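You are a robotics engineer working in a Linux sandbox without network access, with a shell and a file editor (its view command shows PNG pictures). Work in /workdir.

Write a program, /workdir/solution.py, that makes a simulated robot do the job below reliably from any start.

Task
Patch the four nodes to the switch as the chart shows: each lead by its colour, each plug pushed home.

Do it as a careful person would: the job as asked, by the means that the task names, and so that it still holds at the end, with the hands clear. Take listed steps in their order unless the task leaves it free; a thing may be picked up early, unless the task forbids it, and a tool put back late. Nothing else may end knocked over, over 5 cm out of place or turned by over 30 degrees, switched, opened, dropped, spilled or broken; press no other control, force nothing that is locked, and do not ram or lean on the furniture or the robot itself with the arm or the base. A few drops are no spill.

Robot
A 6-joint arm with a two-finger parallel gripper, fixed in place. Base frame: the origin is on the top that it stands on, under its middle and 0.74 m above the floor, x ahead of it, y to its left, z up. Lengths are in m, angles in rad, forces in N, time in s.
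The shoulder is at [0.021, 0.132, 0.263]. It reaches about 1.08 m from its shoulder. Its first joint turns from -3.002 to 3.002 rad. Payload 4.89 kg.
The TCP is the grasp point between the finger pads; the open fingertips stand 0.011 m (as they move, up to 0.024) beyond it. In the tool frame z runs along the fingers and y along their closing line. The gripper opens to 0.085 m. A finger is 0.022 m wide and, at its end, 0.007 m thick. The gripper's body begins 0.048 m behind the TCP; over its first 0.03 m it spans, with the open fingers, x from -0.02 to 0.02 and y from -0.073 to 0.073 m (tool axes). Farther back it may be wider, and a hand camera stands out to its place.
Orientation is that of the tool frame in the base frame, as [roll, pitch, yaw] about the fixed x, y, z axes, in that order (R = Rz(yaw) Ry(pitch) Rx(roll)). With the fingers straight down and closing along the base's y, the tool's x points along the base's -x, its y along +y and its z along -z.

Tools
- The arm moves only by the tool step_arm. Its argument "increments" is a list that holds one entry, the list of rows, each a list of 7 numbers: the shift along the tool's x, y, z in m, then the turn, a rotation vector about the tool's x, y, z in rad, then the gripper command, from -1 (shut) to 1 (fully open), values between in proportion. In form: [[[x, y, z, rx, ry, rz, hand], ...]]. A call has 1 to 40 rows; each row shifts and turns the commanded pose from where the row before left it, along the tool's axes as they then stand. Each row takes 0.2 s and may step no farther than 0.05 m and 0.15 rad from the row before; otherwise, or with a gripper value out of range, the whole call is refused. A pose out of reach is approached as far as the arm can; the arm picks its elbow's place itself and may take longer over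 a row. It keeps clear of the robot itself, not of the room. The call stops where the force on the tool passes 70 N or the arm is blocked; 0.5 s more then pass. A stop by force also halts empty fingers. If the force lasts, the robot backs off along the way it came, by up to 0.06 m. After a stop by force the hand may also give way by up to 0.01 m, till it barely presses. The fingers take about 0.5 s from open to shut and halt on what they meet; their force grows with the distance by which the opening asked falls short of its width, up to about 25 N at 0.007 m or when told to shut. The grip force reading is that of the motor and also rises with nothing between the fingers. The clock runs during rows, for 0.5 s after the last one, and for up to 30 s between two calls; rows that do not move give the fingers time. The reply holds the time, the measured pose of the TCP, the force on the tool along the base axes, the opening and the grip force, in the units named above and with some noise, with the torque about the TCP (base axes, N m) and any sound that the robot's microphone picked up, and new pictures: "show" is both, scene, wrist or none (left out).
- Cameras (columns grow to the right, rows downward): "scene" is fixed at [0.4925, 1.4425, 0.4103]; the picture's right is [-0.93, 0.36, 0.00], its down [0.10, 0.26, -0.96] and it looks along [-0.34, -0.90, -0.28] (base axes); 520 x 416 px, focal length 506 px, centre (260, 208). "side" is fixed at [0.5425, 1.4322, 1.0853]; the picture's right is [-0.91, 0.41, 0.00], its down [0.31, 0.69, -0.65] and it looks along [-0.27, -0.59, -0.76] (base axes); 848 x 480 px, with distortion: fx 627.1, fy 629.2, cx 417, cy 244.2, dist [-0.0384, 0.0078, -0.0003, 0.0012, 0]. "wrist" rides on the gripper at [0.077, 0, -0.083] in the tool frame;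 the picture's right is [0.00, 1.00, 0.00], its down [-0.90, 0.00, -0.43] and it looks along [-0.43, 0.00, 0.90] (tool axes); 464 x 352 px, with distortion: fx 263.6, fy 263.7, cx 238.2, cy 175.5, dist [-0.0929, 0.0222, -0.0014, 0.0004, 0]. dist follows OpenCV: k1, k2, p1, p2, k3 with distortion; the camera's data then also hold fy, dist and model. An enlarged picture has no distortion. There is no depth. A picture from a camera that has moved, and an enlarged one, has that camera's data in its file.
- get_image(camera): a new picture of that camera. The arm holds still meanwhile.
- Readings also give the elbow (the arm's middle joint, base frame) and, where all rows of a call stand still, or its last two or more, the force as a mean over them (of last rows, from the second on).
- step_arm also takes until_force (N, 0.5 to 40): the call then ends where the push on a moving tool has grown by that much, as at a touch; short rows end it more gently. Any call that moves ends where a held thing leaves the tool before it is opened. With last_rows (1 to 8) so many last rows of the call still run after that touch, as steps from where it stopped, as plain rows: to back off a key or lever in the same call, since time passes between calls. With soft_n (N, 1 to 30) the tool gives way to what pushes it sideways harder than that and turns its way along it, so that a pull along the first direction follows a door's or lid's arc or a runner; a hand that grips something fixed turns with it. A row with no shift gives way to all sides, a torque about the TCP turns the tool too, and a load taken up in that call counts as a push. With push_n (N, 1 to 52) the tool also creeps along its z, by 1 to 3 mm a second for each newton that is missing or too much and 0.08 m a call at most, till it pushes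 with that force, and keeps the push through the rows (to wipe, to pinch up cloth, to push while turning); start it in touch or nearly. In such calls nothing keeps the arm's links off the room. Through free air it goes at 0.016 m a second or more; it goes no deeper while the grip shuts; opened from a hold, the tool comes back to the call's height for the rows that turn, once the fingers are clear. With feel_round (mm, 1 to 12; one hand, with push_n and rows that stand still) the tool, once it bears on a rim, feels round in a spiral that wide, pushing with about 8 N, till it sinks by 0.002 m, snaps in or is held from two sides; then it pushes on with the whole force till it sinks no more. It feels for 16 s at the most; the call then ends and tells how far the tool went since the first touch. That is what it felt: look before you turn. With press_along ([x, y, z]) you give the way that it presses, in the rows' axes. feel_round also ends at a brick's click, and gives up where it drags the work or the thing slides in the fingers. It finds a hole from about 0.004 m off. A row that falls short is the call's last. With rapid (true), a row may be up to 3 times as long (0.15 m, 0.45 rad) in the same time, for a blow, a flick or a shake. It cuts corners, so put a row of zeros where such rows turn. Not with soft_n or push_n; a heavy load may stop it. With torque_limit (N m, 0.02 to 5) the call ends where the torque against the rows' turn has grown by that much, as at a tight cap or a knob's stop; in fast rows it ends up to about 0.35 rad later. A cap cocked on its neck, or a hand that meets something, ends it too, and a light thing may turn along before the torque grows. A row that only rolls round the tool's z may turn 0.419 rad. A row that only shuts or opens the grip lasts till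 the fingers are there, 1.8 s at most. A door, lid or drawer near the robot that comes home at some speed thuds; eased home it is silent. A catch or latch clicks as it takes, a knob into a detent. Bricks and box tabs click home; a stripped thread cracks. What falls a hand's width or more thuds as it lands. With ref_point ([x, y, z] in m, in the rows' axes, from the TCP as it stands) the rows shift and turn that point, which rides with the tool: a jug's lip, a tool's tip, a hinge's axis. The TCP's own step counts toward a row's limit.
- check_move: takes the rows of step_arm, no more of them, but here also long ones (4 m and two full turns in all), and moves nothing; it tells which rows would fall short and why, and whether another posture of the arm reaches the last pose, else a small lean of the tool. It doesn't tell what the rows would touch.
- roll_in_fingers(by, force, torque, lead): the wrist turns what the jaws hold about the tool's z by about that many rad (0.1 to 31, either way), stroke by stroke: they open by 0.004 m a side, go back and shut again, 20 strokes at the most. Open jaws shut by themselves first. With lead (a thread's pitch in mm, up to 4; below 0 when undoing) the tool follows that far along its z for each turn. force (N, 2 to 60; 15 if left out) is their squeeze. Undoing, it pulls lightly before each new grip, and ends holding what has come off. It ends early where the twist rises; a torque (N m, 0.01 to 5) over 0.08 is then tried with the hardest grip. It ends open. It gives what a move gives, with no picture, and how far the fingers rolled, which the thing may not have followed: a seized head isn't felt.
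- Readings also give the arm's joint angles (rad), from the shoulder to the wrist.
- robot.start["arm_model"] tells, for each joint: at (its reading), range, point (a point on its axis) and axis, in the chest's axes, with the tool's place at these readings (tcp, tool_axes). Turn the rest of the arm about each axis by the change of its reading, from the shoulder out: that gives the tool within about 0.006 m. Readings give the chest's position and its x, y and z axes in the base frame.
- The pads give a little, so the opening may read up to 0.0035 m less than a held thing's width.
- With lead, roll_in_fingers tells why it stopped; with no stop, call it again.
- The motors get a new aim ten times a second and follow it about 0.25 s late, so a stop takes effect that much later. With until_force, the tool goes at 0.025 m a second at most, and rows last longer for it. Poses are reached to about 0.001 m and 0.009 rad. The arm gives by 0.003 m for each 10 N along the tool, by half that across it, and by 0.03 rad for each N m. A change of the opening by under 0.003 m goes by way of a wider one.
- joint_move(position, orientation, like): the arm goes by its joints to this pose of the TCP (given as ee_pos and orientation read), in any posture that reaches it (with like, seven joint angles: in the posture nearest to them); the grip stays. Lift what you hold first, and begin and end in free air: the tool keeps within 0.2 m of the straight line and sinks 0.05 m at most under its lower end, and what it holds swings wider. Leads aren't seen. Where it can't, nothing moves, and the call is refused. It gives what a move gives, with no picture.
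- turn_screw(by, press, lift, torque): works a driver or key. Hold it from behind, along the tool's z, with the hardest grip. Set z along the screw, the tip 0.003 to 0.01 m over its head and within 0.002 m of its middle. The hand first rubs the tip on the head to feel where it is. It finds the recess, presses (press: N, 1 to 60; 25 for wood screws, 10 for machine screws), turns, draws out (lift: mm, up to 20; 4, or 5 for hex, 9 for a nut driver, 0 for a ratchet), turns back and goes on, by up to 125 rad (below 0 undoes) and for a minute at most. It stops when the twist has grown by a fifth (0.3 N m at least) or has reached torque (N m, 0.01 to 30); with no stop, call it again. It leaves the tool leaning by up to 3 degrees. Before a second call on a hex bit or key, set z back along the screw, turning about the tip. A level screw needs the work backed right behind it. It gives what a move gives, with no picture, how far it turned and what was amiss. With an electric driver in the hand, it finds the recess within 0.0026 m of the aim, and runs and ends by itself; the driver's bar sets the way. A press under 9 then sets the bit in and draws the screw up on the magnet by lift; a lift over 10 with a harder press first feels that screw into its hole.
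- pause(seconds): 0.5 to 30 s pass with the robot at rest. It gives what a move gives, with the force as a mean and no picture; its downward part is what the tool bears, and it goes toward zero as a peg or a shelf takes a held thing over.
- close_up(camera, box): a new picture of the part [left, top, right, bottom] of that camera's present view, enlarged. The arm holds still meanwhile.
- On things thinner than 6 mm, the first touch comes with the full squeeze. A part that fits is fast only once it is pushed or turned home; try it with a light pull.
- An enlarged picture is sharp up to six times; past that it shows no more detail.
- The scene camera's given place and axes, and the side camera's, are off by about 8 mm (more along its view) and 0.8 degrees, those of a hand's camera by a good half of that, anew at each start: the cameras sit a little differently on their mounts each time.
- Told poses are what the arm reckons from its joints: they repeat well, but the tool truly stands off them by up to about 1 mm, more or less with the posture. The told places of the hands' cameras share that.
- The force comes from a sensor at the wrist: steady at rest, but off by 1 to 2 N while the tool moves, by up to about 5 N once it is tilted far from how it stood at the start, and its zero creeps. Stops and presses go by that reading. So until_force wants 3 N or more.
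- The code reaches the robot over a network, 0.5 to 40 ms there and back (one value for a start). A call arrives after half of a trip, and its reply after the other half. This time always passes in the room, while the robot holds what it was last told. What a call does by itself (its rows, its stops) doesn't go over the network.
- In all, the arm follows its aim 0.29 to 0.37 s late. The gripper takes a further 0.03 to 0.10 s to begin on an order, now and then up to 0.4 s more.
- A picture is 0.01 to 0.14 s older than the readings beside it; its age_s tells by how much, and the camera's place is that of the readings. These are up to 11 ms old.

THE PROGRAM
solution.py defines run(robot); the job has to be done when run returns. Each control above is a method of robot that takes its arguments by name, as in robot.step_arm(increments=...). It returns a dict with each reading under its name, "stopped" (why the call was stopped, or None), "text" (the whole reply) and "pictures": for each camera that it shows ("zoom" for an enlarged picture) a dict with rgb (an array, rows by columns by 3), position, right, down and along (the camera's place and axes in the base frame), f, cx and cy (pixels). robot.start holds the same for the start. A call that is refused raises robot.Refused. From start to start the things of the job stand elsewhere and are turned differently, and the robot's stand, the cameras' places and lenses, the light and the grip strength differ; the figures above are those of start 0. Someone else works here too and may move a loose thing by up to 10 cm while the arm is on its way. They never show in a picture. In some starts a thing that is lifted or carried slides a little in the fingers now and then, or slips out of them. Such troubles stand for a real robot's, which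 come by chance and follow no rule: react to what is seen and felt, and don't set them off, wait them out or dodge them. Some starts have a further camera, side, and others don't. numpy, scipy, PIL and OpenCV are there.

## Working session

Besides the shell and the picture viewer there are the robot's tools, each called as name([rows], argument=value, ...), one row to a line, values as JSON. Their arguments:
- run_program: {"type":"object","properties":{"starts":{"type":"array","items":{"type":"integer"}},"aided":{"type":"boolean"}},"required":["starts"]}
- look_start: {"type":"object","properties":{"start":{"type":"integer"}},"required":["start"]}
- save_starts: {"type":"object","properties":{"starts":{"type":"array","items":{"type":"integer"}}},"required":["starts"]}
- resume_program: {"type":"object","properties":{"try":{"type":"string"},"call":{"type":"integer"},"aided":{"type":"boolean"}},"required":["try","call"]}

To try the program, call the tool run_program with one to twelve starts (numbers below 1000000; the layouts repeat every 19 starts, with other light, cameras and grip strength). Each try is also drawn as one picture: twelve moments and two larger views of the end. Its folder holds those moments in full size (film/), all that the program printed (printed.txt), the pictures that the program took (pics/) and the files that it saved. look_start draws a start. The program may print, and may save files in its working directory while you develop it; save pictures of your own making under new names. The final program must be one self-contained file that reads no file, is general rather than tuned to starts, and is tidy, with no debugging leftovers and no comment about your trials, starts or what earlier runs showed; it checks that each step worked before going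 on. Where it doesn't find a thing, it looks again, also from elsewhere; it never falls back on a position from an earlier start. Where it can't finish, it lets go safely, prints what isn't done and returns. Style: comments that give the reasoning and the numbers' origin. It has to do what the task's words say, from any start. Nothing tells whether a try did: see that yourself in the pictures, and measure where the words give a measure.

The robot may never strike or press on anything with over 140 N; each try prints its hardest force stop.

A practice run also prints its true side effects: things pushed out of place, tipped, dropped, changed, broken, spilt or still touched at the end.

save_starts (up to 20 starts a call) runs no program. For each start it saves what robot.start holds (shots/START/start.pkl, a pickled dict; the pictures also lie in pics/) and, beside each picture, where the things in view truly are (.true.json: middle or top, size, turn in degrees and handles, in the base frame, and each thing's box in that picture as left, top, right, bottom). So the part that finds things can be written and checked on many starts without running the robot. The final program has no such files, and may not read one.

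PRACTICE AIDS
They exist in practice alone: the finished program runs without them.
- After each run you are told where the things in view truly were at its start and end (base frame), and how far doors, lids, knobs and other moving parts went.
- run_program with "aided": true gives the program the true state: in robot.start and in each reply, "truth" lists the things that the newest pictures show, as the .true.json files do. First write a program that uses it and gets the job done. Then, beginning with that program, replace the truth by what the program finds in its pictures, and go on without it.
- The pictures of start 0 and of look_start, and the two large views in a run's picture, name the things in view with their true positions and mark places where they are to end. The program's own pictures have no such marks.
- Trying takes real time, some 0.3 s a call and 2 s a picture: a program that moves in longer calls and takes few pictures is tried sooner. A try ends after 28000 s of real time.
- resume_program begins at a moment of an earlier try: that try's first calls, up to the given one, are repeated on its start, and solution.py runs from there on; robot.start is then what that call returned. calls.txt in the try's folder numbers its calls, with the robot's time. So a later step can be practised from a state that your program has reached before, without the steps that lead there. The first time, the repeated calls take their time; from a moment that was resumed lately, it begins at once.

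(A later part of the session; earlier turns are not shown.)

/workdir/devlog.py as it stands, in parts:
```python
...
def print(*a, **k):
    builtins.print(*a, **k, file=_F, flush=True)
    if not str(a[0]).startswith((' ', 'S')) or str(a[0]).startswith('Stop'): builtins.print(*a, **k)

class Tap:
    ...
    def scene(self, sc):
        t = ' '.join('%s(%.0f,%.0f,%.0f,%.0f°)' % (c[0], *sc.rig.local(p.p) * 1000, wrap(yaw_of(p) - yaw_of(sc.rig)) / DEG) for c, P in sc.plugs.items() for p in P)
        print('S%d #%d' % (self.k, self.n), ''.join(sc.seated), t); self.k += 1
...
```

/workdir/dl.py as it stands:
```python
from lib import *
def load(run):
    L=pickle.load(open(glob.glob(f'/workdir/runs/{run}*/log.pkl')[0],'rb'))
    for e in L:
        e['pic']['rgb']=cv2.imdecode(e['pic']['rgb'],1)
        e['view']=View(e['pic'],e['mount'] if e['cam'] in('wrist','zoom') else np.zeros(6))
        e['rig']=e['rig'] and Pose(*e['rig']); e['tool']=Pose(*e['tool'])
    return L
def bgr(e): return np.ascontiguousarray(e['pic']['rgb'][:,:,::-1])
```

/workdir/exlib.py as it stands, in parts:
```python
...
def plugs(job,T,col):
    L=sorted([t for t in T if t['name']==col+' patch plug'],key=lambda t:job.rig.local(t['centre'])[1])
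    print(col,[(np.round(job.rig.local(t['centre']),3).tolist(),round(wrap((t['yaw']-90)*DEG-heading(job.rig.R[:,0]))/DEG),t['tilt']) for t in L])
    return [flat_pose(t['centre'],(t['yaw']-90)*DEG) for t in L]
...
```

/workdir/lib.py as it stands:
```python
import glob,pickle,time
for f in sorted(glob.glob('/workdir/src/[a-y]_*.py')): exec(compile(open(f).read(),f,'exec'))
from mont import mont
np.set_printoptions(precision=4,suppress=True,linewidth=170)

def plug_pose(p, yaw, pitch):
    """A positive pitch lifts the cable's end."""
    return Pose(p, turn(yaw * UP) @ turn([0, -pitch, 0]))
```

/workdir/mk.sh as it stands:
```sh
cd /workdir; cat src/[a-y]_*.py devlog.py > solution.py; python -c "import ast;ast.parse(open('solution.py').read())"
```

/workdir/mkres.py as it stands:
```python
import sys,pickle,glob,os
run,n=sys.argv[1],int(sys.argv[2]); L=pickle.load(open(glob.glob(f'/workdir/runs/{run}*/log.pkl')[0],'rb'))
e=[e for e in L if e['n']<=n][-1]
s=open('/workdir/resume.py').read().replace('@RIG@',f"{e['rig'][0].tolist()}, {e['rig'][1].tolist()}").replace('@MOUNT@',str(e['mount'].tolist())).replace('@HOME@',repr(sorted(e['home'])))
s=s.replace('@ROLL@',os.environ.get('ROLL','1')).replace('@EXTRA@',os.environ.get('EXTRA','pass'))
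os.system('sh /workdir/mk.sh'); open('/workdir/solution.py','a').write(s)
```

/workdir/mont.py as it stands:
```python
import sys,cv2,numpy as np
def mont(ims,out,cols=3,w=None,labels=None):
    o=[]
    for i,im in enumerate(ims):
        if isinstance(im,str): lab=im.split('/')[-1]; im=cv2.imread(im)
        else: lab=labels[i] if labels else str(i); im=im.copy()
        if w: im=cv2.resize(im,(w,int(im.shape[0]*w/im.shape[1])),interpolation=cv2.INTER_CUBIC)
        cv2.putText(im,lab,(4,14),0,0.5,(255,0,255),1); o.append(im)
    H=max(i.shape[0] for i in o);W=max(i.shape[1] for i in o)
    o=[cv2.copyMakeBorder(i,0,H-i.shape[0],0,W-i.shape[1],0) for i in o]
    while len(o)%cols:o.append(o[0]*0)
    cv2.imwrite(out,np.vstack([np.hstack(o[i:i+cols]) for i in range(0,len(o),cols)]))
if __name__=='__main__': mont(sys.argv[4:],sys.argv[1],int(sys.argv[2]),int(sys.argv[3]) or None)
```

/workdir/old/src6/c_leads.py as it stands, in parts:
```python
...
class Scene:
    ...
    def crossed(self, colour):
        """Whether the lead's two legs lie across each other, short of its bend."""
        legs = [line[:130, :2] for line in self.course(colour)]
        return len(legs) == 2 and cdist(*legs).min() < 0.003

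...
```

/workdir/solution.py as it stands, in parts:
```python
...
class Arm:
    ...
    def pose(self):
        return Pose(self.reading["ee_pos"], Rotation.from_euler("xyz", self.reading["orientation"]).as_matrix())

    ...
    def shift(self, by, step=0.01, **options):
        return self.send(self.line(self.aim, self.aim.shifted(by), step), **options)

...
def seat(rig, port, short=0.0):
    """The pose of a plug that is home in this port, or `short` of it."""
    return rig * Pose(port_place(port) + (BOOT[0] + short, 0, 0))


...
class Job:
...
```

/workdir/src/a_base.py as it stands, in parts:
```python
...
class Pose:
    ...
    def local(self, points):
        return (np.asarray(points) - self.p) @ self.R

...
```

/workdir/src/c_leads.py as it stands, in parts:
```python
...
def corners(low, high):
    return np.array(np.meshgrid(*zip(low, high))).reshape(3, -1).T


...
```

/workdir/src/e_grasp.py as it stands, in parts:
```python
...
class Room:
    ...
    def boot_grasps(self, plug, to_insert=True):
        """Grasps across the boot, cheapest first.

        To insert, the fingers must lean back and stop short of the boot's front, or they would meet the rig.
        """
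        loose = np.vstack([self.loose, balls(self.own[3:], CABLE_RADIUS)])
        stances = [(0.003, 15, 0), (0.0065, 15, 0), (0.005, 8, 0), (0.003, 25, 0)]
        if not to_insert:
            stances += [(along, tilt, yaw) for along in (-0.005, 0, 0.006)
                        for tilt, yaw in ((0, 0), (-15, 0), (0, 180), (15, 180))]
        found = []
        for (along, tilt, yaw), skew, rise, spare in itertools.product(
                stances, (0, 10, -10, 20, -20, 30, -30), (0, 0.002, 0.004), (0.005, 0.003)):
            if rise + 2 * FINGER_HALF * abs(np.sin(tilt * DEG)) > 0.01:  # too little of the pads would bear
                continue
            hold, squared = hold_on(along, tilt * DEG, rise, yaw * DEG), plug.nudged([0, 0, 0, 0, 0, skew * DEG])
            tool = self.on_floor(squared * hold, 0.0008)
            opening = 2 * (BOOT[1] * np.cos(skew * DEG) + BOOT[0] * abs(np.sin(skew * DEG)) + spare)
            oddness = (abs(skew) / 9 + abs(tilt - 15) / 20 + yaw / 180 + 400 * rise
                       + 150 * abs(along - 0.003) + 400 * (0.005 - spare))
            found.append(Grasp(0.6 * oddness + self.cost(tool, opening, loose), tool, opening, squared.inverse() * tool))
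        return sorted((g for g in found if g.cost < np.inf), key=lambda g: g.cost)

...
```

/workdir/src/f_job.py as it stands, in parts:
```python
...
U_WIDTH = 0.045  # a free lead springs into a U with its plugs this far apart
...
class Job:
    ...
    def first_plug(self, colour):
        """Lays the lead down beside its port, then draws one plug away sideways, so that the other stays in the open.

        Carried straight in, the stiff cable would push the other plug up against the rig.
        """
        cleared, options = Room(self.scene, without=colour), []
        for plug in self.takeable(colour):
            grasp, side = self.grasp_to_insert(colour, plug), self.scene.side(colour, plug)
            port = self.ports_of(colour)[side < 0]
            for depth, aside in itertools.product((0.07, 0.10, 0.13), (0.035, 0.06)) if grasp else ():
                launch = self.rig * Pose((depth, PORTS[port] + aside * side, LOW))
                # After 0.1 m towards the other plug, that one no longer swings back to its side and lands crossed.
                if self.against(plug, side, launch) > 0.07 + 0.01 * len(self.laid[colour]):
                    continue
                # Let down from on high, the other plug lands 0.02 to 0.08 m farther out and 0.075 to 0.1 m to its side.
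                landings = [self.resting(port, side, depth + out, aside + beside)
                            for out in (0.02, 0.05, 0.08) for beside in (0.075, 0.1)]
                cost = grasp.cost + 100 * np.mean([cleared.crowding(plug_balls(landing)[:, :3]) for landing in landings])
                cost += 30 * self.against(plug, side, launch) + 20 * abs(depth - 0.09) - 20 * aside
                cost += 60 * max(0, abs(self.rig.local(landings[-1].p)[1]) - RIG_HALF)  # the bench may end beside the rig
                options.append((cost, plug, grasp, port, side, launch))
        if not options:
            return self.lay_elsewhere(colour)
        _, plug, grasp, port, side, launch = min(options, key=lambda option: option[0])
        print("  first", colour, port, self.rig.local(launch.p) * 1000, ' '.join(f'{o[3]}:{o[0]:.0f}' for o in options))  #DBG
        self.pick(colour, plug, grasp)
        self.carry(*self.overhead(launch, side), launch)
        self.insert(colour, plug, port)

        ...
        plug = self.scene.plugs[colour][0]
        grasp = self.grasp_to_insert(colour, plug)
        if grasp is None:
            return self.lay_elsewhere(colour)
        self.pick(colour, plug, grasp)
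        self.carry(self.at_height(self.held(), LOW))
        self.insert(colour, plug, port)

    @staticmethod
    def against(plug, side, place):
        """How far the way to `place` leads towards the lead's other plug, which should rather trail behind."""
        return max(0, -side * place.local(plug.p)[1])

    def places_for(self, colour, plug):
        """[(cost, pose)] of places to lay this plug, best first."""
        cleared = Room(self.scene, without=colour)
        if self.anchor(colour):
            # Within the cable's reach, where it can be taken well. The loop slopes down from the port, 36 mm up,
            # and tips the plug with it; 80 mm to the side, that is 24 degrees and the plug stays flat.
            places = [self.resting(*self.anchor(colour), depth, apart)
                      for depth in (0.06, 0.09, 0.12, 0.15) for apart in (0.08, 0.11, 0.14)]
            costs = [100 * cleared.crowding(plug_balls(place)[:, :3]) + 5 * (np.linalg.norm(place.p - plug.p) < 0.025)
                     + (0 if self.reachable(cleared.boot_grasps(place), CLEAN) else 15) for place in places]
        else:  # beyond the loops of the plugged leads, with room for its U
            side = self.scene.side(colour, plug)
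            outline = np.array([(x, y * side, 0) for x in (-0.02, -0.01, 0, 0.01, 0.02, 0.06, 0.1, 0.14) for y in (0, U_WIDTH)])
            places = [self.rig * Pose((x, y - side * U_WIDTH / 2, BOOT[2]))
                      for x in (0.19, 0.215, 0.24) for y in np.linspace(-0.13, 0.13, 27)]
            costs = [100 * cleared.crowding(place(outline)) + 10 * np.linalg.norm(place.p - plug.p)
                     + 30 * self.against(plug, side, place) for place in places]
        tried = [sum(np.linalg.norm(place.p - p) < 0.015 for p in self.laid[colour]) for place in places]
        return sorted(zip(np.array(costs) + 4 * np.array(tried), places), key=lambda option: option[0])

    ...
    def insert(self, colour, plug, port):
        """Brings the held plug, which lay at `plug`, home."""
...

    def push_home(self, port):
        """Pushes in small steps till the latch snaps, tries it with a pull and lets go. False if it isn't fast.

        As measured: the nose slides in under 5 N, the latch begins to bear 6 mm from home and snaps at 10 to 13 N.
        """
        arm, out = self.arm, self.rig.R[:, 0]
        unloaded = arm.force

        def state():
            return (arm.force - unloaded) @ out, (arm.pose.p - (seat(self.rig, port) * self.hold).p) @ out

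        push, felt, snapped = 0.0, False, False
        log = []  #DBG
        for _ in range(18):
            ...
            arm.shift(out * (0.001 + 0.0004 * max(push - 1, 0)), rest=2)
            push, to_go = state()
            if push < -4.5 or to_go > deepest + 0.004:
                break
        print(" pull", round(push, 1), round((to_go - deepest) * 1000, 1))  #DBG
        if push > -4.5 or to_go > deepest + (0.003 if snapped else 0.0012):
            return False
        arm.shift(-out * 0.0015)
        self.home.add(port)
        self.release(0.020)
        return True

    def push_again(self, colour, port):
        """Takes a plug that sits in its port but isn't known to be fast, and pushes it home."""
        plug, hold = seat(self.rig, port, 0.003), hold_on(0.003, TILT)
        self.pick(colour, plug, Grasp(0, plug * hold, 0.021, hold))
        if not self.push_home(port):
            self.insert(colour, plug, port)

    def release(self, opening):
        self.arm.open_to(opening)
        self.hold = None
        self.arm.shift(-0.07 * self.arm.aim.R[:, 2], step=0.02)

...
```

```bash
cd /workdir && cut -c1-190 runs/036_start1341/details.txt | grep -v "skip 0.1 0.17 0.19$" | grep -v "  push \|^  rig .*hover" | sed -E 's/  skip 0.1 0.17 0.19//' | head -90; python - <<'EOF'
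from dl import *
from mont import mont
L=load('036_start1341'); ims=[];lab=[]
for k in sorted({e['k'] for e in L}):
    E=[e for e in L if e['k']==k and e['tag']=='survey']
    if len(E)>3: ims.append(bgr(E[2])[:280]); lab.append(f'S{k}')
mont(ims,'v/m.png',5,320,lab)
EOF
```

```text
S0 #27  r(108,18,6,-2°) r(109,61,6,-4°) y(141,118,9,-8°) y(153,152,6,-32°) g(145,-96,6,-2°) g(144,-140,6,-0°) b(75,-36,6,-7°) b(70,-79,6,-6°)
  next red True  ['yellow']
  lay red [107.9  18.2   6. ] [190.    7.5   6. ] 0.8 False
  above [-0.3  0.3  0. ] 0 0 0.016 True  gentle 0.0152  cost 0.0 grip 0.0145 [-1.3  0.1  0.6]
  heights [290, 290, 290]S1 #49  r(212,77,6,-25°) r(191,6,6,-8°) y(141,119,6,-6°) y(153,152,6,-32°) g(145,-96,6,-2°) g(144,-140,6,-0°) b(75,-36,6,-7°) b(70,-79,6,-6°)
  next yellow True  ['yellow']
  lay yellow [140.5 118.8   6. ] [240.  107.5   6. ] 2.2 False
  above [-1.1 -1.3  0. ] -1 6 0.255 True  gentle 0.0152  cost 1.2 grip 0.0125 [-0.8  0.7  0.6]
the yellow plug didn't lie flat; looking again
S2 #68  r(212,77,6,-25°) r(191,6,6,-8°) y(153,152,6,-33°) y(141,118,10,-8°) g(145,-96,6,-2°) g(144,-140,6,-0°) b(75,-36,6,-7°) b(70,-79,6,-6°)
  next blue False  ['yellow']
  first blue D [70. 89. 70.] D:0 D:-0 D:2 D:2 D:5 D:5
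  above [-0.5  0.1  0. ] 0 1 0.019 True  gentle 0.0147  cost 0.0 grip 0.0145 [-1.2  0.6  0.1]
  heights [290, 290]  rig 34/D [-1.4 -0.4 -0.1 -0.4]  hover D [-1.2 -1.3 -1.2] -3.6 0.092 across 0.1
  rig /B124/AC/ [ 1.7  0.3 -0.9  0.3]S3 #114 D r(212,78,6,-25°) r(192,7,6,-8°) y(138,120,9,-7°) y(153,153,6,-32°) g(146,-95,6,-1°) g(145,-139,6,-0°) b(124,18,6,64°)
  next blue False {('blue', 'yellow')} ['yellow']
  above [-1.  -0.3  0. ] 0 1 0.035 True  gentle 0.0147  cost 0.7 grip 0.0147 [-0.9  0.6  0.4]
S4 #154 2D r(192,6,6,-9°) r(213,77,6,-25°) y(139,118,10,-10°) y(154,151,9,-32°) g(145,-96,6,-1°) g(144,-140,6,-1°)
  next red False  ['yellow']
  first red A [ 100. -114.   70.] A:1 A:3 A:-0 A:0 A:0 A:-0
  above [-1.4 -0.2  0. ] 0 4 0.016 True  gentle 0.0147  cost 0.0 grip 0.0145 [-0.6  0.6  0.3]
  heights [290, 290]  rig 1/A [ 0.6 -0.1 -0.6 -0.1]  hover A [-1.6 -1.3 -1.1] -2.9 0.005 across 0.2
  rig /B134/3C/ [-2.7 -0.1  0.7 -0.1]S5 #197 A2D r(161,-20,6,-79°) y(138,119,10,-10°) y(153,153,6,-32°) g(146,-138,6,-0°) g(147,-95,6,-1°)
  next red False {('red', 'green')} ['yellow']
  above [-1.8 -0.   0. ] 0 4 0.019 True  gentle 0.0152  cost 0.0 grip 0.0145 [-1.   0.2  1.2]
S6 #240 A32D y(138,119,10,-10°) y(153,153,6,-32°) g(146,-138,6,-0°) g(146,-95,6,-1°)
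  next yellow False {('red', 'blue')} ['yellow']
  lay yellow [138.4 119.5  10.4] [190.   67.5   6. ] 5.3 True
  cost 0.6 grip 0.0032 [-0.9  0.2  0.6]
  heights [240, 140]S7 #259 A32D y(192,69,12,-2°) y(198,93,6,-9°) g(146,-95,6,-1°) g(146,-139,6,0°)
  next green False {('red', 'blue')} 
  first green 1 [100. -80.  70.] 1:0 1:2 1:0 1:1 1:1 1:2
  above [-0.2  0.4  0. ] 0 0 0.018 True  gentle 0.0152  cost 0.0 grip 0.0145 [-0.3  0.1  0.7]
  heights [290, 290, 290]  rig 4C/ [ 0.1 -0.1 -0.  -0.1]  hover 1 [-2.1 -1.2 -1. ] -5.7 0.008 across 0.6
S8 #299 A312D y(192,69,12,-2°) y(198,93,6,-8°) g(136,-174,6,73°)
  next green False {('red', 'blue'), ('green', 'red')} 
  above [0.1 0.2 0. ] 0 -2 0.027 True   [311 stop: stopped in row 3: the held thing left the tool; the commanded pose is ]
  gentle 0.0173  cost 2.0 grip 0.0173 [-0.6  0.2  0.9]
the green plug didn't lie flat; looking again
S9 #321 A312D y(192,69,12,-2°) y(198,93,6,-8°) g(130,-185,6,73°)
  next green False {('red', 'blue'), ('green', 'red')} 
  above [-0.1  0.2  0. ] 0 -2 0.024 True  gentle 0.018  cost 2.0 grip 0.018 [-0.8 -0.2  0.6]
the green plug didn't lie flat; looking again
S10 #351 A312D y(192,69,11,-2°) y(198,93,6,-8°) g(126,-193,6,71°)
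  next green False {('red', 'blue'), ('green', 'red')} 
  lay green [ 125.5 -193.3    6. ] [  60. -185.    6.] -8.4 True
  cost 1.6 grip 0.0032 [-1.1  0.1  0.8]
  heights [70, 70]S11 #370 A312D y(192,70,11,-2°) y(198,93,6,-9°) g(60,-185,6,47°)
  next green False {('red', 'blue'), ('green', 'red')} 
  above [0.2 0.1 0. ] -1 1 0.019 True  gentle 0.0152  cost 0.4 grip 0.0147 [-1.1  0.2  0.6]
  hover B [-0.8 -1.2 -1.3] -1.3 0.01 across 0.5
  rig /4/4C/ [-1.6  0.3  0.4  0.3]S12 #410 A3B12D y(192,69,12,-2°) y(198,93,6,-9°)
  next yellow False {('red', 'blue'), ('green', 'red')} 
  first yellow 4 [100.  80.  70.] 4:4 4:10 4:4 4:10 4:4 4:11
  above [ 1.7 -0.2  1.8] 0 -7 0.158 False  gentle 0.0152  cost 1.3 grip 0.0127 [-0.8  0.2  1.7]
  roll 1 [190.   47.5   6. ]
  heights [290, 190, 290]the yellow plug didn't lie flat; looking again
S13 #440 A3B12D y(197,44,6,-13°) y(187,74,6,11°)
  next yellow False {('red', 'blue'), ('green', 'red')} 
  lay yellow [197.2  44.2   6. ] [190.   37.5   6. ] -9.3 True
  cost 0.6 grip 0.0032 [-0.4  0.1  0.9]
  heights [290, 240]S14 #459 A3B12D y(245,-21,6,86°) y(191,29,6,6°)
  next yellow False {('red', 'blue'), ('green', 'red')} ['yellow']
  first yellow 4 [100.  80.  70.] 4:4 4:10 4:4 4:11 4:4 4:11
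  above [-1.2 -0.2  0. ] 0 3 0.032 True  gentle 0.0152  cost 0.0 grip 0.0147 [-1.3  0.3  2.2]
  heights [290, 190, 290]  rig /4 [-0.  0. -0.  0.]  hover 4 [-0.3 -1.3 -0.4] -1.6 0.01 across 0.1
S15 #505 A34B12D y(146,-12,6,121°)
  next yellow False {('red', 'blue'), ('yellow', 'blue'), ('green', 'red')} ['yellow']
  lay yellow [146.4 -12.2   6. ] [120. 155.   6.] 2.0 False
  above [ 0.9 -0.3  0. ] 0 10 0.055 True  gentle 0.0145  cost 2.0 grip 0.0145 [-1.1  0.5  0.8]
  heights [70, 70]S16 #538 A34B12D y(116,125,6,-64°)
  next yellow False {('red', 'blue'), ('yellow', 'blue'), ('green', 'red')} 
  lay yellow [116.  124.8   6. ] [150. 125.   6.] 26.7 False
  above [-2.1 -0.3  0. ] -5 -1 0.183 True  gentle 0.0165  cost 26.7 grip 0.0152 [-2.5  0.2  1.3]
  heights [70, 70]S17 #570 A34B12D y(140,109,9,-78°)
  next yellow False {('red', 'blue'), ('yellow', 'blue'), ('green', 'red')} 
  above [-1.5 -0.5 -2.2] -1 1 0.172 False  gentle 0.0168  cost 18.4 grip 0.0147 [-1.4  0.2  0.7]
   [597 stop: stopped in row 2: it sank and bears again, or is held from two sides; ]
S18 #627 A34B12D 
  next yellow False {('red', 'blue'), ('green', 'red')} 
no free yellow plug shows; looking again
  rig lost [-5.4  3.5  0. ]
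S19 #645 A34B12D y(46,126,6,-56°)
  next yellow False {('red', 'blue'), ('green', 'red')} ['yellow']
  lay yellow [ 45.5 126.2   6. ] [150. 155.   6.] 31.4 False
  above [-1.7  2.2  0. ] -6 -5 0.387 True   [651 stop: stopped in row 5: the force on the tool changed by as much as was aske]
the fingers met something beside the yellow plug; looking again
  rig lost [-5.3  1.   0. ]
S20 #671 A34B12D y(49,126,6,-86°)
  next yellow False {('red', 'blue'), ('green', 'red')} ['yellow']
```

View /workdir/v/m.png

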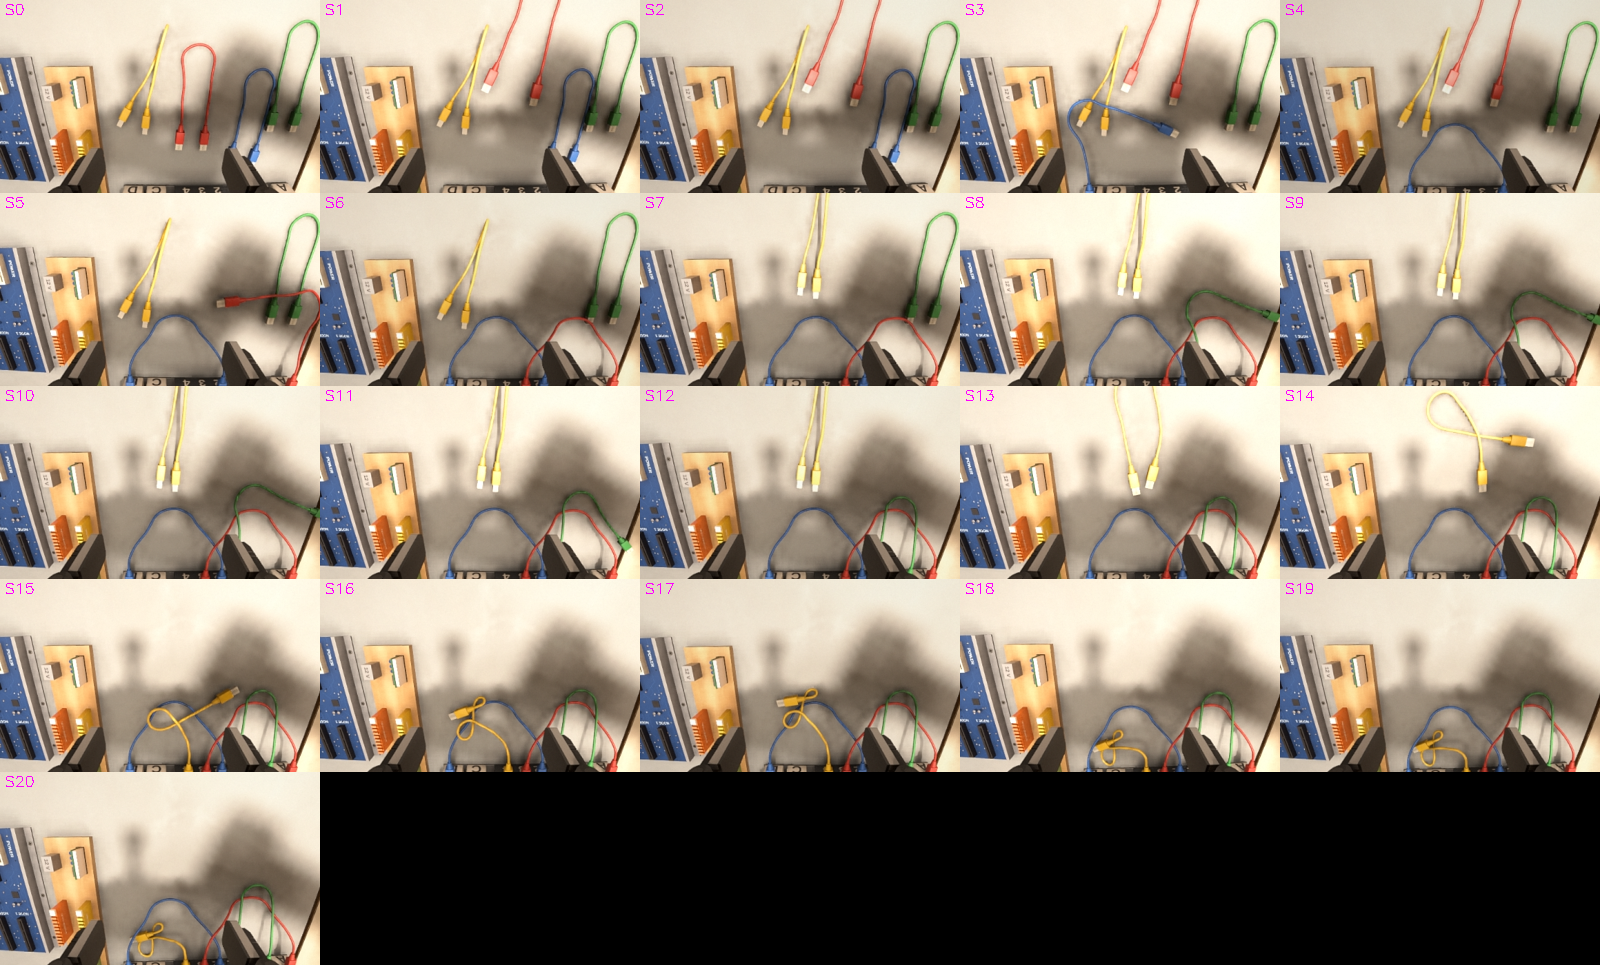

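```bash
cd /workdir && grep -A12 "^S17" runs/036_start1341/details.txt | cut -c1-260; grep -B1 -A3 "^S8\|^S9" runs/036_start1341/details.txt | cut -c1-200
```

```text
  push 14/1 11/4 10/3 7/3 5/8 5/11 4/12 1/10 True [ 1.5  0.2 -0.7] pull -5.1 0.3
S8 #299 A312D y(192,69,12,-2°) y(198,93,6,-8°) g(136,-174,6,73°)
  next green False {('red', 'blue'), ('green', 'red')} 
  above [0.1 0.2 0. ] 0 -2 0.027 True   [311 stop: stopped in row 3: the held thing left the tool; the commanded pose is ]
  gentle 0.0173  cost 2.0 grip 0.0173 [-0.6  0.2  0.9]
the green plug didn't lie flat; looking again
S9 #321 A312D y(192,69,12,-2°) y(198,93,6,-8°) g(130,-185,6,73°)
  next green False {('red', 'blue'), ('green', 'red')} 
  above [-0.1  0.2  0. ] 0 -2 0.024 True  gentle 0.018  cost 2.0 grip 0.018 [-0.8 -0.2  0.6]
the green plug didn't lie flat; looking again
```

```bash
cd /workdir && grep -A7 "S17 #" runs/036_start1341/details.txt | cut -c1-330; python - <<'EOF'
import glob,re,collections
for name,pat in (('old',('021','026','027')),('new',('031','032','034','035','036'))):
    T=collections.defaultdict(list)
    for p in pat:
        for f in glob.glob(f'runs/{p}*/details.txt'):
            for g,c,w in re.findall(r'gentle ([\d.]+)\s+cost ([-\d.]+) grip ([\d.]+)',open(f).read()):
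                c=float(c); key={0.0:'0',0.7:'10deg',1.3:'20deg',2.0:'30deg'}.get(c,'other<8' if c<8 else 'other>8')
                w=float(w); T[key].append('ok' if 0.0135<=w<0.0162 else 'side' if 0.0115<w<0.0135 else 'wide' if w>=0.0162 else 'miss')
    print(name,{k:dict(collections.Counter(v)) for k,v in sorted(T.items())})
EOF
grep -h "held thing left" runs/03[1-6]*/details.txt | cut -c1-120 | wc -l;  grep -h "held thing left" runs/02[167]*/details.txt | wc -l
```

```text
  heights [70, 70]S17 #570 A34B12D y(140,109,9,-78°)
  next yellow False {('red', 'blue'), ('yellow', 'blue'), ('green', 'red')} 
  above [-1.5 -0.5 -2.2] -1 1 0.172 False  gentle 0.0168  cost 18.4 grip 0.0147 [-1.4  0.2  0.7]
  rig /C [-0.  -0.1 -0.  -0.1]  hover C [6.1 0.  5.8] -23.9 0.434 across 0.8
   [597 stop: stopped in row 2: it sank and bears again, or is held from two sides; ]
  push 16/3 14/4 13/5 13/6 12/8 feel 12/-11 11/-7 10/-2 9/1 8/4 5/2 3/5 1/4 0/5 -5/-2 False [-5.2  1.8 11.1] pull -5.5 0.0
S18 #627 A34B12D 
  next yellow False {('red', 'blue'), ('green', 'red')} 
old {'0': {'ok': 252, 'side': 1}, '10deg': {'ok': 11, 'side': 1}, '20deg': {'ok': 9}, '30deg': {'ok': 8}, 'other<8': {'ok': 53, 'side': 2, 'miss': 1}, 'other>8': {'ok': 2}}
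new {'0': {'ok': 150, 'side': 1, 'wide': 4}, '10deg': {'ok': 5}, '20deg': {'ok': 2, 'side': 1}, '30deg': {'ok': 8, 'wide': 3}, 'other<8': {'side': 8, 'ok': 40}, 'other>8': {'side': 1, 'ok': 3}}
4
1
```

```bash
cd /workdir && grep -H -B3 -E "grip 0.0(16[2-9]|1[7-9]|2)" runs/03[1-6]*/details.txt | grep -v "next\|push" | sed -E 's/runs\/(03.)_start([0-9]+)\/details.txt/\1_\2/' | cut -c1-210; echo; grep -H "held thing left" runs/03[1-6]*/details.txt runs/02[167]*/details.txt | cut -c1-200; python - <<'EOF'
import glob,re,collections
for name,pat in (('old',('021','026','027')),('new',('031','032','034','035','036'))):
    G=[float(g) for p in pat for f in glob.glob(f'runs/{p}*/details.txt') for g in re.findall(r'gentle ([\d.]+)',open(f).read())]
    print(name,sorted(collections.Counter(round(g*2000)/2 for g in G).items()))
EOF
```

```text
035_1140-  cost 1.6 grip 0.0029 [-0.8  0.2  0.5]
035_1140-  heights [70, 70]S12 #432 A34CB2D g(200,-45,6,-114°)
035_1140:  above [-3.6  1.4  0. ] 0 9 0.293 True  gentle 0.0172  cost 0.0 grip 0.0172 [ 0.4 -0.2  0.5]
--
035_1140-  cost 0.6 grip 0.0032 [-0.6 -0.2  0.1]
035_1140-  heights [70, 70]S14 #477 A34CB2D g(177,-3,6,-103°)
035_1140:  above [-4.7  1.9  0. ] -1 15 0.239 True  gentle 0.0185  cost 0.0 grip 0.0185 [0.1 0.2 0.3]
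--
035_1140-  heights [70, 70]S16 #514 A34CB2D g(172,2,10,-118°)
035_1140-  above [-1.9  1.8 -0.9] 0 12 0.27 False   [522 stop: stopped in row 3: the held thing left the tool; the commanded pose is ]
035_1140:  gentle 0.0175  cost 0.0 grip 0.0175 [-0.4 -0.1  1.5]
--
035_1146-  rig /B4// [-1.1  0.2 -2.4  0.2]S11 #367 A3C2D y(153,36,9,45°) g(192,-99,6,8°) g(216,-172,6,27°)
035_1146:  above [-2.9  0.5 -1.8] -1 17 0.292 False  gentle 0.0191  cost 0.0 grip 0.0191 [ 0.7 -0.3  1. ]
--
036_1334-S9 #325 A3C2D y(134,-15,6,75°) g(192,-106,6,8°) g(215,-178,6,25°)
036_1334:  above [ 0.1 -0.   0. ] 1 -2 0.036 True  gentle 0.0179  cost 2.0 grip 0.0179 [-0.6 -0.4  0.7]
--
036_1341-S8 #299 A312D y(192,69,12,-2°) y(198,93,6,-8°) g(136,-174,6,73°)
036_1341-  above [0.1 0.2 0. ] 0 -2 0.027 True   [311 stop: stopped in row 3: the held thing left the tool; the commanded pose is ]
036_1341:  gentle 0.0173  cost 2.0 grip 0.0173 [-0.6  0.2  0.9]
036_1341-the green plug didn't lie flat; looking again
036_1341-S9 #321 A312D y(192,69,12,-2°) y(198,93,6,-8°) g(130,-185,6,73°)
036_1341:  above [-0.1  0.2  0. ] 0 -2 0.024 True  gentle 0.018  cost 2.0 grip 0.018 [-0.8 -0.2  0.6]

runs/035_start1140/details.txt:  above [-1.9  1.8 -0.9] 0 12 0.27 False   [522 stop: stopped in row 3: the held thing left the tool; the commanded pose is ]
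runs/035_start1143/details.txt:  above [-2.4  0.1  0. ] 8 -16 0.227 True  gentle 0.0155   [449 stop: stopped in row 1: the held thing left the tool; the commanded pose is ]
runs/035_start1146/details.txt:  above [-0.5 -0.3  0. ] 2 -2 0.041 True   [328 stop: stopped in row 3: the held thing left the tool; the commanded pose is ]
runs/036_start1341/details.txt:  above [0.1 0.2 0. ] 0 -2 0.027 True   [311 stop: stopped in row 3: the held thing left the tool; the commanded pose is ]
runs/021_start114/details.txt:  above [0.3 0.3 0. ] 0 -2 0.031 True   [34 stop: stopped in row 3: the held thing left the tool; the commanded pose is ]
old [(14.5, 42), (15.0, 269), (15.5, 29)]
new [(14.5, 46), (15.0, 135), (15.5, 35), (16.0, 2), (16.5, 1), (17.0, 2), (17.5, 2), (18.0, 2), (18.5, 1), (19.0, 1)]
```

```bash
cd /workdir && python - <<'EOF'
def edit(p,*pairs):
    s=open(p).read()
    for a,b in pairs:
        assert s.count(a)==1,(s.count(a),a); s=s.replace(a,b)
    open(p,'w').write(s)
edit('src/e_grasp.py',('''stances, (0, 10, -10, 20, -20, 30, -30), (0, 0.002, 0.004), (0.005, 0.003)):''','''stances, (0, 10, -10, 20, -20), (0, 0.002, 0.004), (0.005, 0.003)):'''),
('''        To insert, the fingers must lean back and stop short of the boot's front, or they would meet the rig.
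''','''        To insert, the fingers must lean back and stop short of the boot's front, or they would meet the rig.
        The jaws square a boot that lies up to 20 degrees askew; beyond that they jam on its corners.
'''))
edit('src/f_job.py',('''    @staticmethod
    def against(plug, side, place):
        """How far the way to `place` leads towards the lead's other plug, which should rather trail behind."""
        return max(0, -side * place.local(plug.p)[1])
''','''    def against(self, colour, plug, side, place):
        """How far the way to `place` leads to the `side` on which the other plug should trail, a U's width behind."""
        return max(0, *(U_WIDTH * (end is not plug) - side * place.local(end.p)[1] for end in self.scene.plugs[colour]))
'''),
('''if self.against(plug, side, launch) > 0.07''','''against = self.against(colour, plug, side, launch)
                if against > 0.07'''),
('''cost += 30 * self.against(plug, side, launch) + 20''','''cost += 30 * against + 20'''),
('''+ 30 * self.against(plug, side, place) for place''','''+ 30 * self.against(colour, plug, side, place) for place'''))
edit('src/f_job.py',('''                # After 0.1 m towards the other plug, that one no longer swings back to its side and lands crossed.
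                against = self.against(colour, plug, side, launch)
                if against > 0.07 + 0.01 * len(self.laid[colour]):
''','''                against = self.against(colour, plug, side, launch)
                if against > 0.07 + 0.01 * len(self.laid[colour]):  # from about 0.1 m on, the other plug lands crossed
'''))
EOF
grep -n "against" src/f_job.py; sh mk.sh; EXTRA="job.laid['yellow']=[job.rig.p]*2; job.last_side['yellow']=1" python mkres.py 036_start1341 459
```

```text
297:        Carried straight in, the stiff cable would push the other plug up against the rig.
305:                against = self.against(colour, plug, side, launch)
306:                if against > 0.07 + 0.01 * len(self.laid[colour]):  # from about 0.1 m on, the other plug lands crossed
312:                cost += 30 * against + 20 * abs(depth - 0.09) - 20 * aside
332:    def against(self, colour, plug, side, place):
352:                     + 30 * self.against(colour, plug, side, place) for place in places]
415:        first = (anchor[1] if anchor else 1) * (-1) ** self.tipped[colour]  # back against the loop's slope
```

resume_program(try="036_start1341", call=459, aided=true)

```text
start 1341: the program ran to its end; ended at 1214 s after 178 calls; force stops 0; side effects: none; picture: runs/037_start1341/film.png
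truly, at the start (base frame, m): red patch lead middle [0.284, 0.778, 0.003]; red patch plug middle [0.193, 0.758, 0.006], turned 90.0 degrees; red patch plug middle [0.193, 0.801, 0.006], turned 87.0 degrees; green patch lead middle [0.323, 0.622, 0.003]; green patch plug middle [0.231, 0.602, 0.006], turned 90.0 degrees; green patch plug middle [0.232, 0.645, 0.006], turned 90.0 degrees; yellow patch lead middle [0.312, 0.845, 0.019]; yellow patch plug middle [0.224, 0.858, 0.009], turned -7.0 degrees; yellow patch plug middle [0.235, 0.892, 0.007], turned 151.0 degrees; blue patch lead middle [0.25, 0.676, 0.003]; blue patch plug middle [0.157, 0.661, 0.006], turned 84.0 degrees; blue patch plug middle [0.161, 0.704, 0.006], turned 84.0 degrees
truly, at the end (base frame, m): red patch lead middle [0.177, 0.672, 0.024]; red patch plug middle [0.098, 0.59, 0.042], turned 93.0 degrees; red patch plug middle [0.096, 0.752, 0.042], turned 88.0 degrees; green patch lead middle [0.186, 0.664, 0.024]; green patch plug middle [0.097, 0.635, 0.042], turned 91.0 degrees; green patch plug middle [0.098, 0.693, 0.042], turned 91.0 degrees; yellow patch lead middle [0.184, 0.815, 0.022]; yellow patch plug middle [0.098, 0.783, 0.043], turned 90.0 degrees; yellow patch plug middle [0.095, 0.841, 0.042], turned 91.0 degrees; blue patch lead middle [0.175, 0.807, 0.022]; blue patch plug middle [0.097, 0.723, 0.042], turned 92.0 degrees; blue patch plug middle [0.095, 0.886, 0.042], turned 90.0 degrees; patch rig middle [0.034, 0.737, 0.04], turned 91.0 degrees; yellow node module middle [0.176, 0.955, 0.031], turned 90.0 degrees; green node module middle [0.081, 0.955, 0.031], turned 90.0 degrees; patch chart middle [-0.108, 0.742, 0.13], turned 88.0 degrees
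the yellow plug didn't lie flat; looking again
home ['1', '2', '3', '4', 'A', 'B', 'C', 'D']
```

```bash
cd /workdir && cut -c1-200 runs/037_start1341/details.txt | sed -E 's/  skip 0.1 0.17 0.19//' | head -40; python - <<'EOF'
from dl import *
from mont import mont
L=load('037_start1341'); ims=[];lab=[]
for k in sorted({e['k'] for e in L}):
    E=[e for e in L if e['k']==k and e['tag']=='survey']
    if len(E)>3: ims.append(bgr(E[2])[:300]); lab.append(f'S{k}')
mont(ims,'v/m.png',4,380,lab)
EOF
```

```text
S0 #8 A3B12D y(246,-21,6,86°) y(191,29,6,6°)
  next yellow False {('green', 'red'), ('red', 'blue')} ['yellow']
  lay yellow [191.1  28.8   6. ] [215.  -72.5   6. ] 1.0 False
  above [-1.1  0.   0. ] 0 3 0.027 True  gentle 0.0152  cost 0.0 grip 0.0145 [-2.   0.4  0.8]
  heights [290, 290]S1 #30 A3B12D y(228,4,6,-16°) y(218,-74,6,-10°)
  next yellow False {('green', 'red'), ('red', 'blue')} 
  first yellow C [130.  68.  70.] C:6 C:7 C:3 C:5 C:1 C:2
  above [-0.6 -0.2  0. ] 0 0 0.031 True  gentle 0.0147  cost 0.0 grip 0.0145 [-0.9  0.5  0.7]
  heights [290, 290]  hover C [-2.7 -1.1 -1.5] -2.5 0.013 across 0.6
  push 14/0 11/2 9/4 7/4 7/4 6/7 5/8 5/10 4/11 2/10 True [1.6 0.2 0.1] pull -4.8 0.2
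S2 #73 A3CB12D y(179,-17,6,80°)
  next yellow False {('green', 'red'), ('red', 'blue'), ('yellow', 'blue')} 
  lay yellow [178.5 -16.7   6. ] [150.  23.   6.] 0.9 False
  above [1.2 0.5 0. ] -1 1 0.08 True  gentle 0.0152  cost 0.9 grip 0.0145 [-1.2  0.2  1. ]
  heights [70, 70]S3 #95 A3CB12D y(151,21,6,62°)
  next yellow False {('green', 'red'), ('red', 'blue'), ('yellow', 'blue')} 
  above [-1.6 -0.3  0. ] 2 -8 0.113 True  gentle 0.0185  cost 0.7 grip 0.0185 [-1.3  0.4  0.8]
the yellow plug didn't lie flat; looking again
S4 #115 A3CB12D y(147,13,6,60°)
  next yellow False {('green', 'red'), ('red', 'blue'), ('yellow', 'blue')} 
  lay yellow [147.4  13.    6. ] [120.  -7.   6.] 10.9 True
  cost 1.6 grip 0.0027 [-1.6  0.1  0.1]
  heights [70, 70]S5 #134 A3CB12D y(128,-11,12,60°)
  next yellow False {('green', 'red'), ('red', 'blue'), ('yellow', 'blue')} 
  above [-2.3 -0.5 -0.6] 2 -9 0.266 False  gentle 0.0155  cost 0.7 grip 0.0152 [-1.   0.8  1.2]
  hover 4 [-4.5 -1.3 -4.9] -9.5 0.02 across 1.0
  push 14/0 11/1 9/4 9/7 7/7 7/9 5/9 4/11 4/12 3/15 2/16 1/18 False [ 1.1 -0.2  0.5] pull -6.7 0.3
S6 #178 A34CB12D 
home ['1', '2', '3', '4', 'A', 'B', 'C', 'D']
```

```bash
cd /workdir && grep -c "True \[" runs/0{21,26,27,3}*/details.txt | awk -F: '{s+=$2} END {print "snapped:", s}'; grep -H "push .*False" runs/0{18,19,20,21,23,24,25,26,27,3}*/details.txt | sed -E 's/runs\/(0..)_start([0-9]+)\/details.txt/\1_\2/' | cut -c1-200; python - <<'EOF'
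from dl import *
L=load('037_start1341'); T=[e for e in L if e['truth']][-1]; 
for e in L[-4:]:
    for t in e['truth'] or []:
        if 'plug' in t['name'] or 'rig' in t['name']: print({k:v for k,v in t.items() if k not in('box','size')})
    break
EOF
```

```text
snapped: 370
018_98:  push 13/1 11/2 9/4 7/4 7/6 6/7 5/9 4/10 2/9 1/10 -1/10 -2/9 -4/9 -5/10 False [-5.5  1.6 -1. ] pull -6.6 0.3
021_114:  push 14/0 11/2 8/3 5/4 4/4 3/6 3/9 1/11 1/11 -1/11 -3/11 -4/9 -6/11 False [-5.5 -0.3 -1. ] pull -5.7 0.3
023_203:  push 14/0 13/4 12/6 12/9 feel 13/11 False [13.4  8.6  6.1] pull -0.2 4.6
023_203:  push 14/-0 12/4 12/6 12/10 feel 7/3 7/9 7/13 7/15 6/17 False [ 6.  -0.8  3.2] pull -6.4 1.6
026_393:  push 2/7 1/9 1/10 0/14 -2/14 -3/13 -5/14 -7/13 False [-6.8  0.4  0.9] pull -6.4 0.5
035_1149:  push 13/0 11/0 10/5 9/10 9/13 9/16 8/16 6/16 5/17 False [ 5.  -0.9  0.6] pull -0.2 4.5
035_1149:  push 13/0 10/0 7/0 6/5 6/9 5/11 5/16 5/18 False [ 4.5 -0.1  1.2] pull -0.0 4.8
036_1341:  push 16/3 14/4 13/5 13/6 12/8 feel 12/-11 11/-7 10/-2 9/1 8/4 5/2 3/5 1/4 0/5 -5/-2 False [-5.2  1.8 11.1] pull -5.5 0.0
037_1341:  push 14/0 11/1 9/4 9/7 7/7 7/9 5/9 4/11 4/12 3/15 2/16 1/18 False [ 1.1 -0.2  0.5] pull -6.7 0.3
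{'name': 'red patch plug', 'centre': [0.098, 0.59, 0.042], 'yaw': 93.0, 'tilt': 90, 'foot_top_z': [0.036, 0.048]}
{'name': 'red patch plug', 'centre': [0.096, 0.752, 0.042], 'yaw': 88.0, 'tilt': 90, 'foot_top_z': [0.036, 0.048]}
{'name': 'green patch plug', 'centre': [0.097, 0.635, 0.042], 'yaw': 91.0, 'tilt': 90, 'foot_top_z': [0.036, 0.048]}
{'name': 'green patch plug', 'centre': [0.098, 0.693, 0.042], 'yaw': 91.0, 'tilt': 91, 'foot_top_z': [0.035, 0.048]}
{'name': 'yellow patch plug', 'centre': [0.098, 0.783, 0.043], 'yaw': 90.0, 'tilt': 88, 'foot_top_z': [0.036, 0.05]}
{'name': 'yellow patch plug', 'centre': [0.095, 0.841, 0.042], 'yaw': 91.0, 'tilt': 90, 'foot_top_z': [0.036, 0.048]}
{'name': 'blue patch plug', 'centre': [0.097, 0.723, 0.042], 'yaw': 92.0, 'tilt': 91, 'foot_top_z': [0.035, 0.048]}
{'name': 'blue patch plug', 'centre': [0.095, 0.886, 0.042], 'yaw': 90.0, 'tilt': 90, 'foot_top_z': [0.035, 0.048]}
{'name': 'patch rig', 'centre': [0.034, 0.737, 0.04], 'yaw': 91.0, 'tilt': 0, 'foot_top_z': [0.0, 0.079]}
```

```bash
cd /workdir && python - <<'EOF'
def edit(p,*pairs):
    s=open(p).read()
    for a,b in pairs:
        assert s.count(a)==1,(s.count(a),a); s=s.replace(a,b)
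    open(p,'w').write(s)
edit('src/f_job.py',('''    def push_home(self, port):
''','''    def push_home(self, port, again=False):
'''),
('''the latch begins to bear 6 mm from home and snaps at 10 to 13 N.
''','''the latch begins to bear 6 mm from home and snaps at 10 to 13 N.
        A plug that holds without a snap may only be jammed, so it counts once it was taken anew and pushed `again`.
'''),
('''        self.home.add(port)
        self.release(0.020)
''','''        if snapped or again:
            self.home.add(port)
        self.release(0.020)
'''),
('''        if not self.push_home(port):
            self.insert(colour, plug, port)''','''        if not self.push_home(port, again=True):
            self.insert(colour, plug, port)'''))
EOF
tail -2 runs/037_start1341/calls.txt; EXTRA="job.home.discard('4')" python mkres.py 037_start1341 178; tail -8 solution.py | cut -c1-100
```

```text
636 1213.9 s step_arm
637 1214.0 s get_image
    job.rig = Pose([0.08531823843806281, 0.7364565348294447, 0.00028875684869364155], [[0.9999257515
    job.wanted = dict(zip('A3B1C4D2', ['red'] * 2 + ['green'] * 2 + ['yellow'] * 2 + ['blue'] * 2))
    try:
        job.home.discard('4')
        job.patch()
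    except Trouble as t: print('Stopped:', t)
    finally: robot.dump()
    print('home', sorted(job.home))
```

resume_program(try="037_start1341", call=637, aided=true)

```text
start 1341: the program ran to its end; ended at 1362 s after 92 calls; force stops 0; side effects: none; picture: runs/038_start1341/film.png
truly, at the start (base frame, m): red patch lead middle [0.284, 0.778, 0.003]; red patch plug middle [0.193, 0.758, 0.006], turned 90.0 degrees; red patch plug middle [0.193, 0.801, 0.006], turned 87.0 degrees; green patch lead middle [0.323, 0.622, 0.003]; green patch plug middle [0.231, 0.602, 0.006], turned 90.0 degrees; green patch plug middle [0.232, 0.645, 0.006], turned 90.0 degrees; yellow patch lead middle [0.312, 0.845, 0.019]; yellow patch plug middle [0.224, 0.858, 0.009], turned -7.0 degrees; yellow patch plug middle [0.235, 0.892, 0.007], turned 151.0 degrees; blue patch lead middle [0.25, 0.676, 0.003]; blue patch plug middle [0.157, 0.661, 0.006], turned 84.0 degrees; blue patch plug middle [0.161, 0.704, 0.006], turned 84.0 degrees
truly, at the end (base frame, m): red patch lead middle [0.174, 0.676, 0.024]; red patch plug middle [0.098, 0.592, 0.042], turned 95.0 degrees; red patch plug middle [0.09, 0.754, 0.042], turned 89.0 degrees; green patch lead middle [0.183, 0.67, 0.024]; green patch plug middle [0.095, 0.638, 0.042], turned 93.0 degrees; green patch plug middle [0.093, 0.696, 0.042], turned 93.0 degrees; yellow patch lead middle [0.173, 0.819, 0.022]; yellow patch plug middle [0.088, 0.785, 0.043], turned 91.0 degrees; yellow patch plug middle [0.086, 0.843, 0.042], turned 92.0 degrees; blue patch lead middle [0.167, 0.812, 0.022]; blue patch plug middle [0.092, 0.726, 0.042], turned 95.0 degrees; blue patch plug middle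 [0.084, 0.889, 0.042], turned 92.0 degrees; patch rig middle [0.029, 0.738, 0.04], turned 93.0 degrees; yellow node module middle [0.176, 0.955, 0.031], turned 90.0 degrees; green node module middle [0.081, 0.955, 0.031], turned 90.0 degrees; patch chart middle [-0.108, 0.742, 0.13], turned 88.0 degrees
home ['1', '2', '3', '4', 'A', 'B', 'C', 'D']
```

```bash
cd /workdir && cut -c1-220 runs/038_start1341/details.txt | head -20
```

```text
  rig /4/4/ [-6.7  2.5 -7.7  2.5]S0 #8 A3B12D y(35,42,10,-10°) y(31,73,6,17°)
  next yellow False {('yellow', 'blue'), ('green', 'red'), ('red', 'blue')} 
  first yellow C [130.  68.  70.] 4:9 4:9 4:9 C:10 C:11 C:6 C:9 C:4 C:6
  above [-0.6 -1.1  0. ] -1 6 0.043 True  gentle 0.0152  cost 2.3 grip 0.0145 [-1.   0.4  0.6]
  heights [290, 290, 290]  rig /C [-0.8 -0.7 -2.3 -0.7]  hover C [-0.3 -1.4  0.4] -1.7 0.018 across 0.5
  push 14/0 11/1 9/3 5/3 4/5 4/8 3/10 2/12 -1/9 True [-0.9  0.2 -0.9] pull -5.4 0.3
  rig /4/4/ [1.1 0.8 1.6 0.8]S1 #48 A3CB12D y(139,-4,6,58°)
  next yellow False {('yellow', 'blue'), ('green', 'red'), ('red', 'blue')} 
  above [-1.6 -0.1  0. ] 0 -1 0.048 True  gentle 0.0155  cost 0.7 grip 0.0145 [-1.7  0.5  0.7]
  hover 4 [-3.  -1.1 -0.9] 2.1 0.009 across 1.2
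  push 14/-0 12/2 10/5 8/5 7/5 6/7 6/9 5/11 4/13 2/12 1/11 True [0.6 0.4 0.2] pull -6.3 0.3
S2 #92 A34CB12D 
home ['1', '2', '3', '4', 'A', 'B', 'C', 'D']
```

```bash
cd /workdir && sh mk.sh && cat >> solution.py <<'EOF'

# ---- test: leave some plugs short, forget the snap of others
_push = Job.push_home
def push_home(self, port, again=False):
    if again or port in '23': return _push(self, port, again)
    if port in '4DB':
        out = self.rig.R[:, 0]
        for _ in range(12):
            to_go = (self.arm.pose.p - (seat(self.rig, port) * self.hold).p) @ out
            if to_go < 0.0052: break
            self.arm.shift(-out * 0.002, step=0.003, rest=2)
        print('  TEST left short', port, round(to_go * 1000, 1)); self.release(0.020); return True
    ok = _push(self, port); self.home.discard(port); print('  TEST forgot', port); return ok
Job.push_home = push_home
EOF
```

```text
(no output)
```

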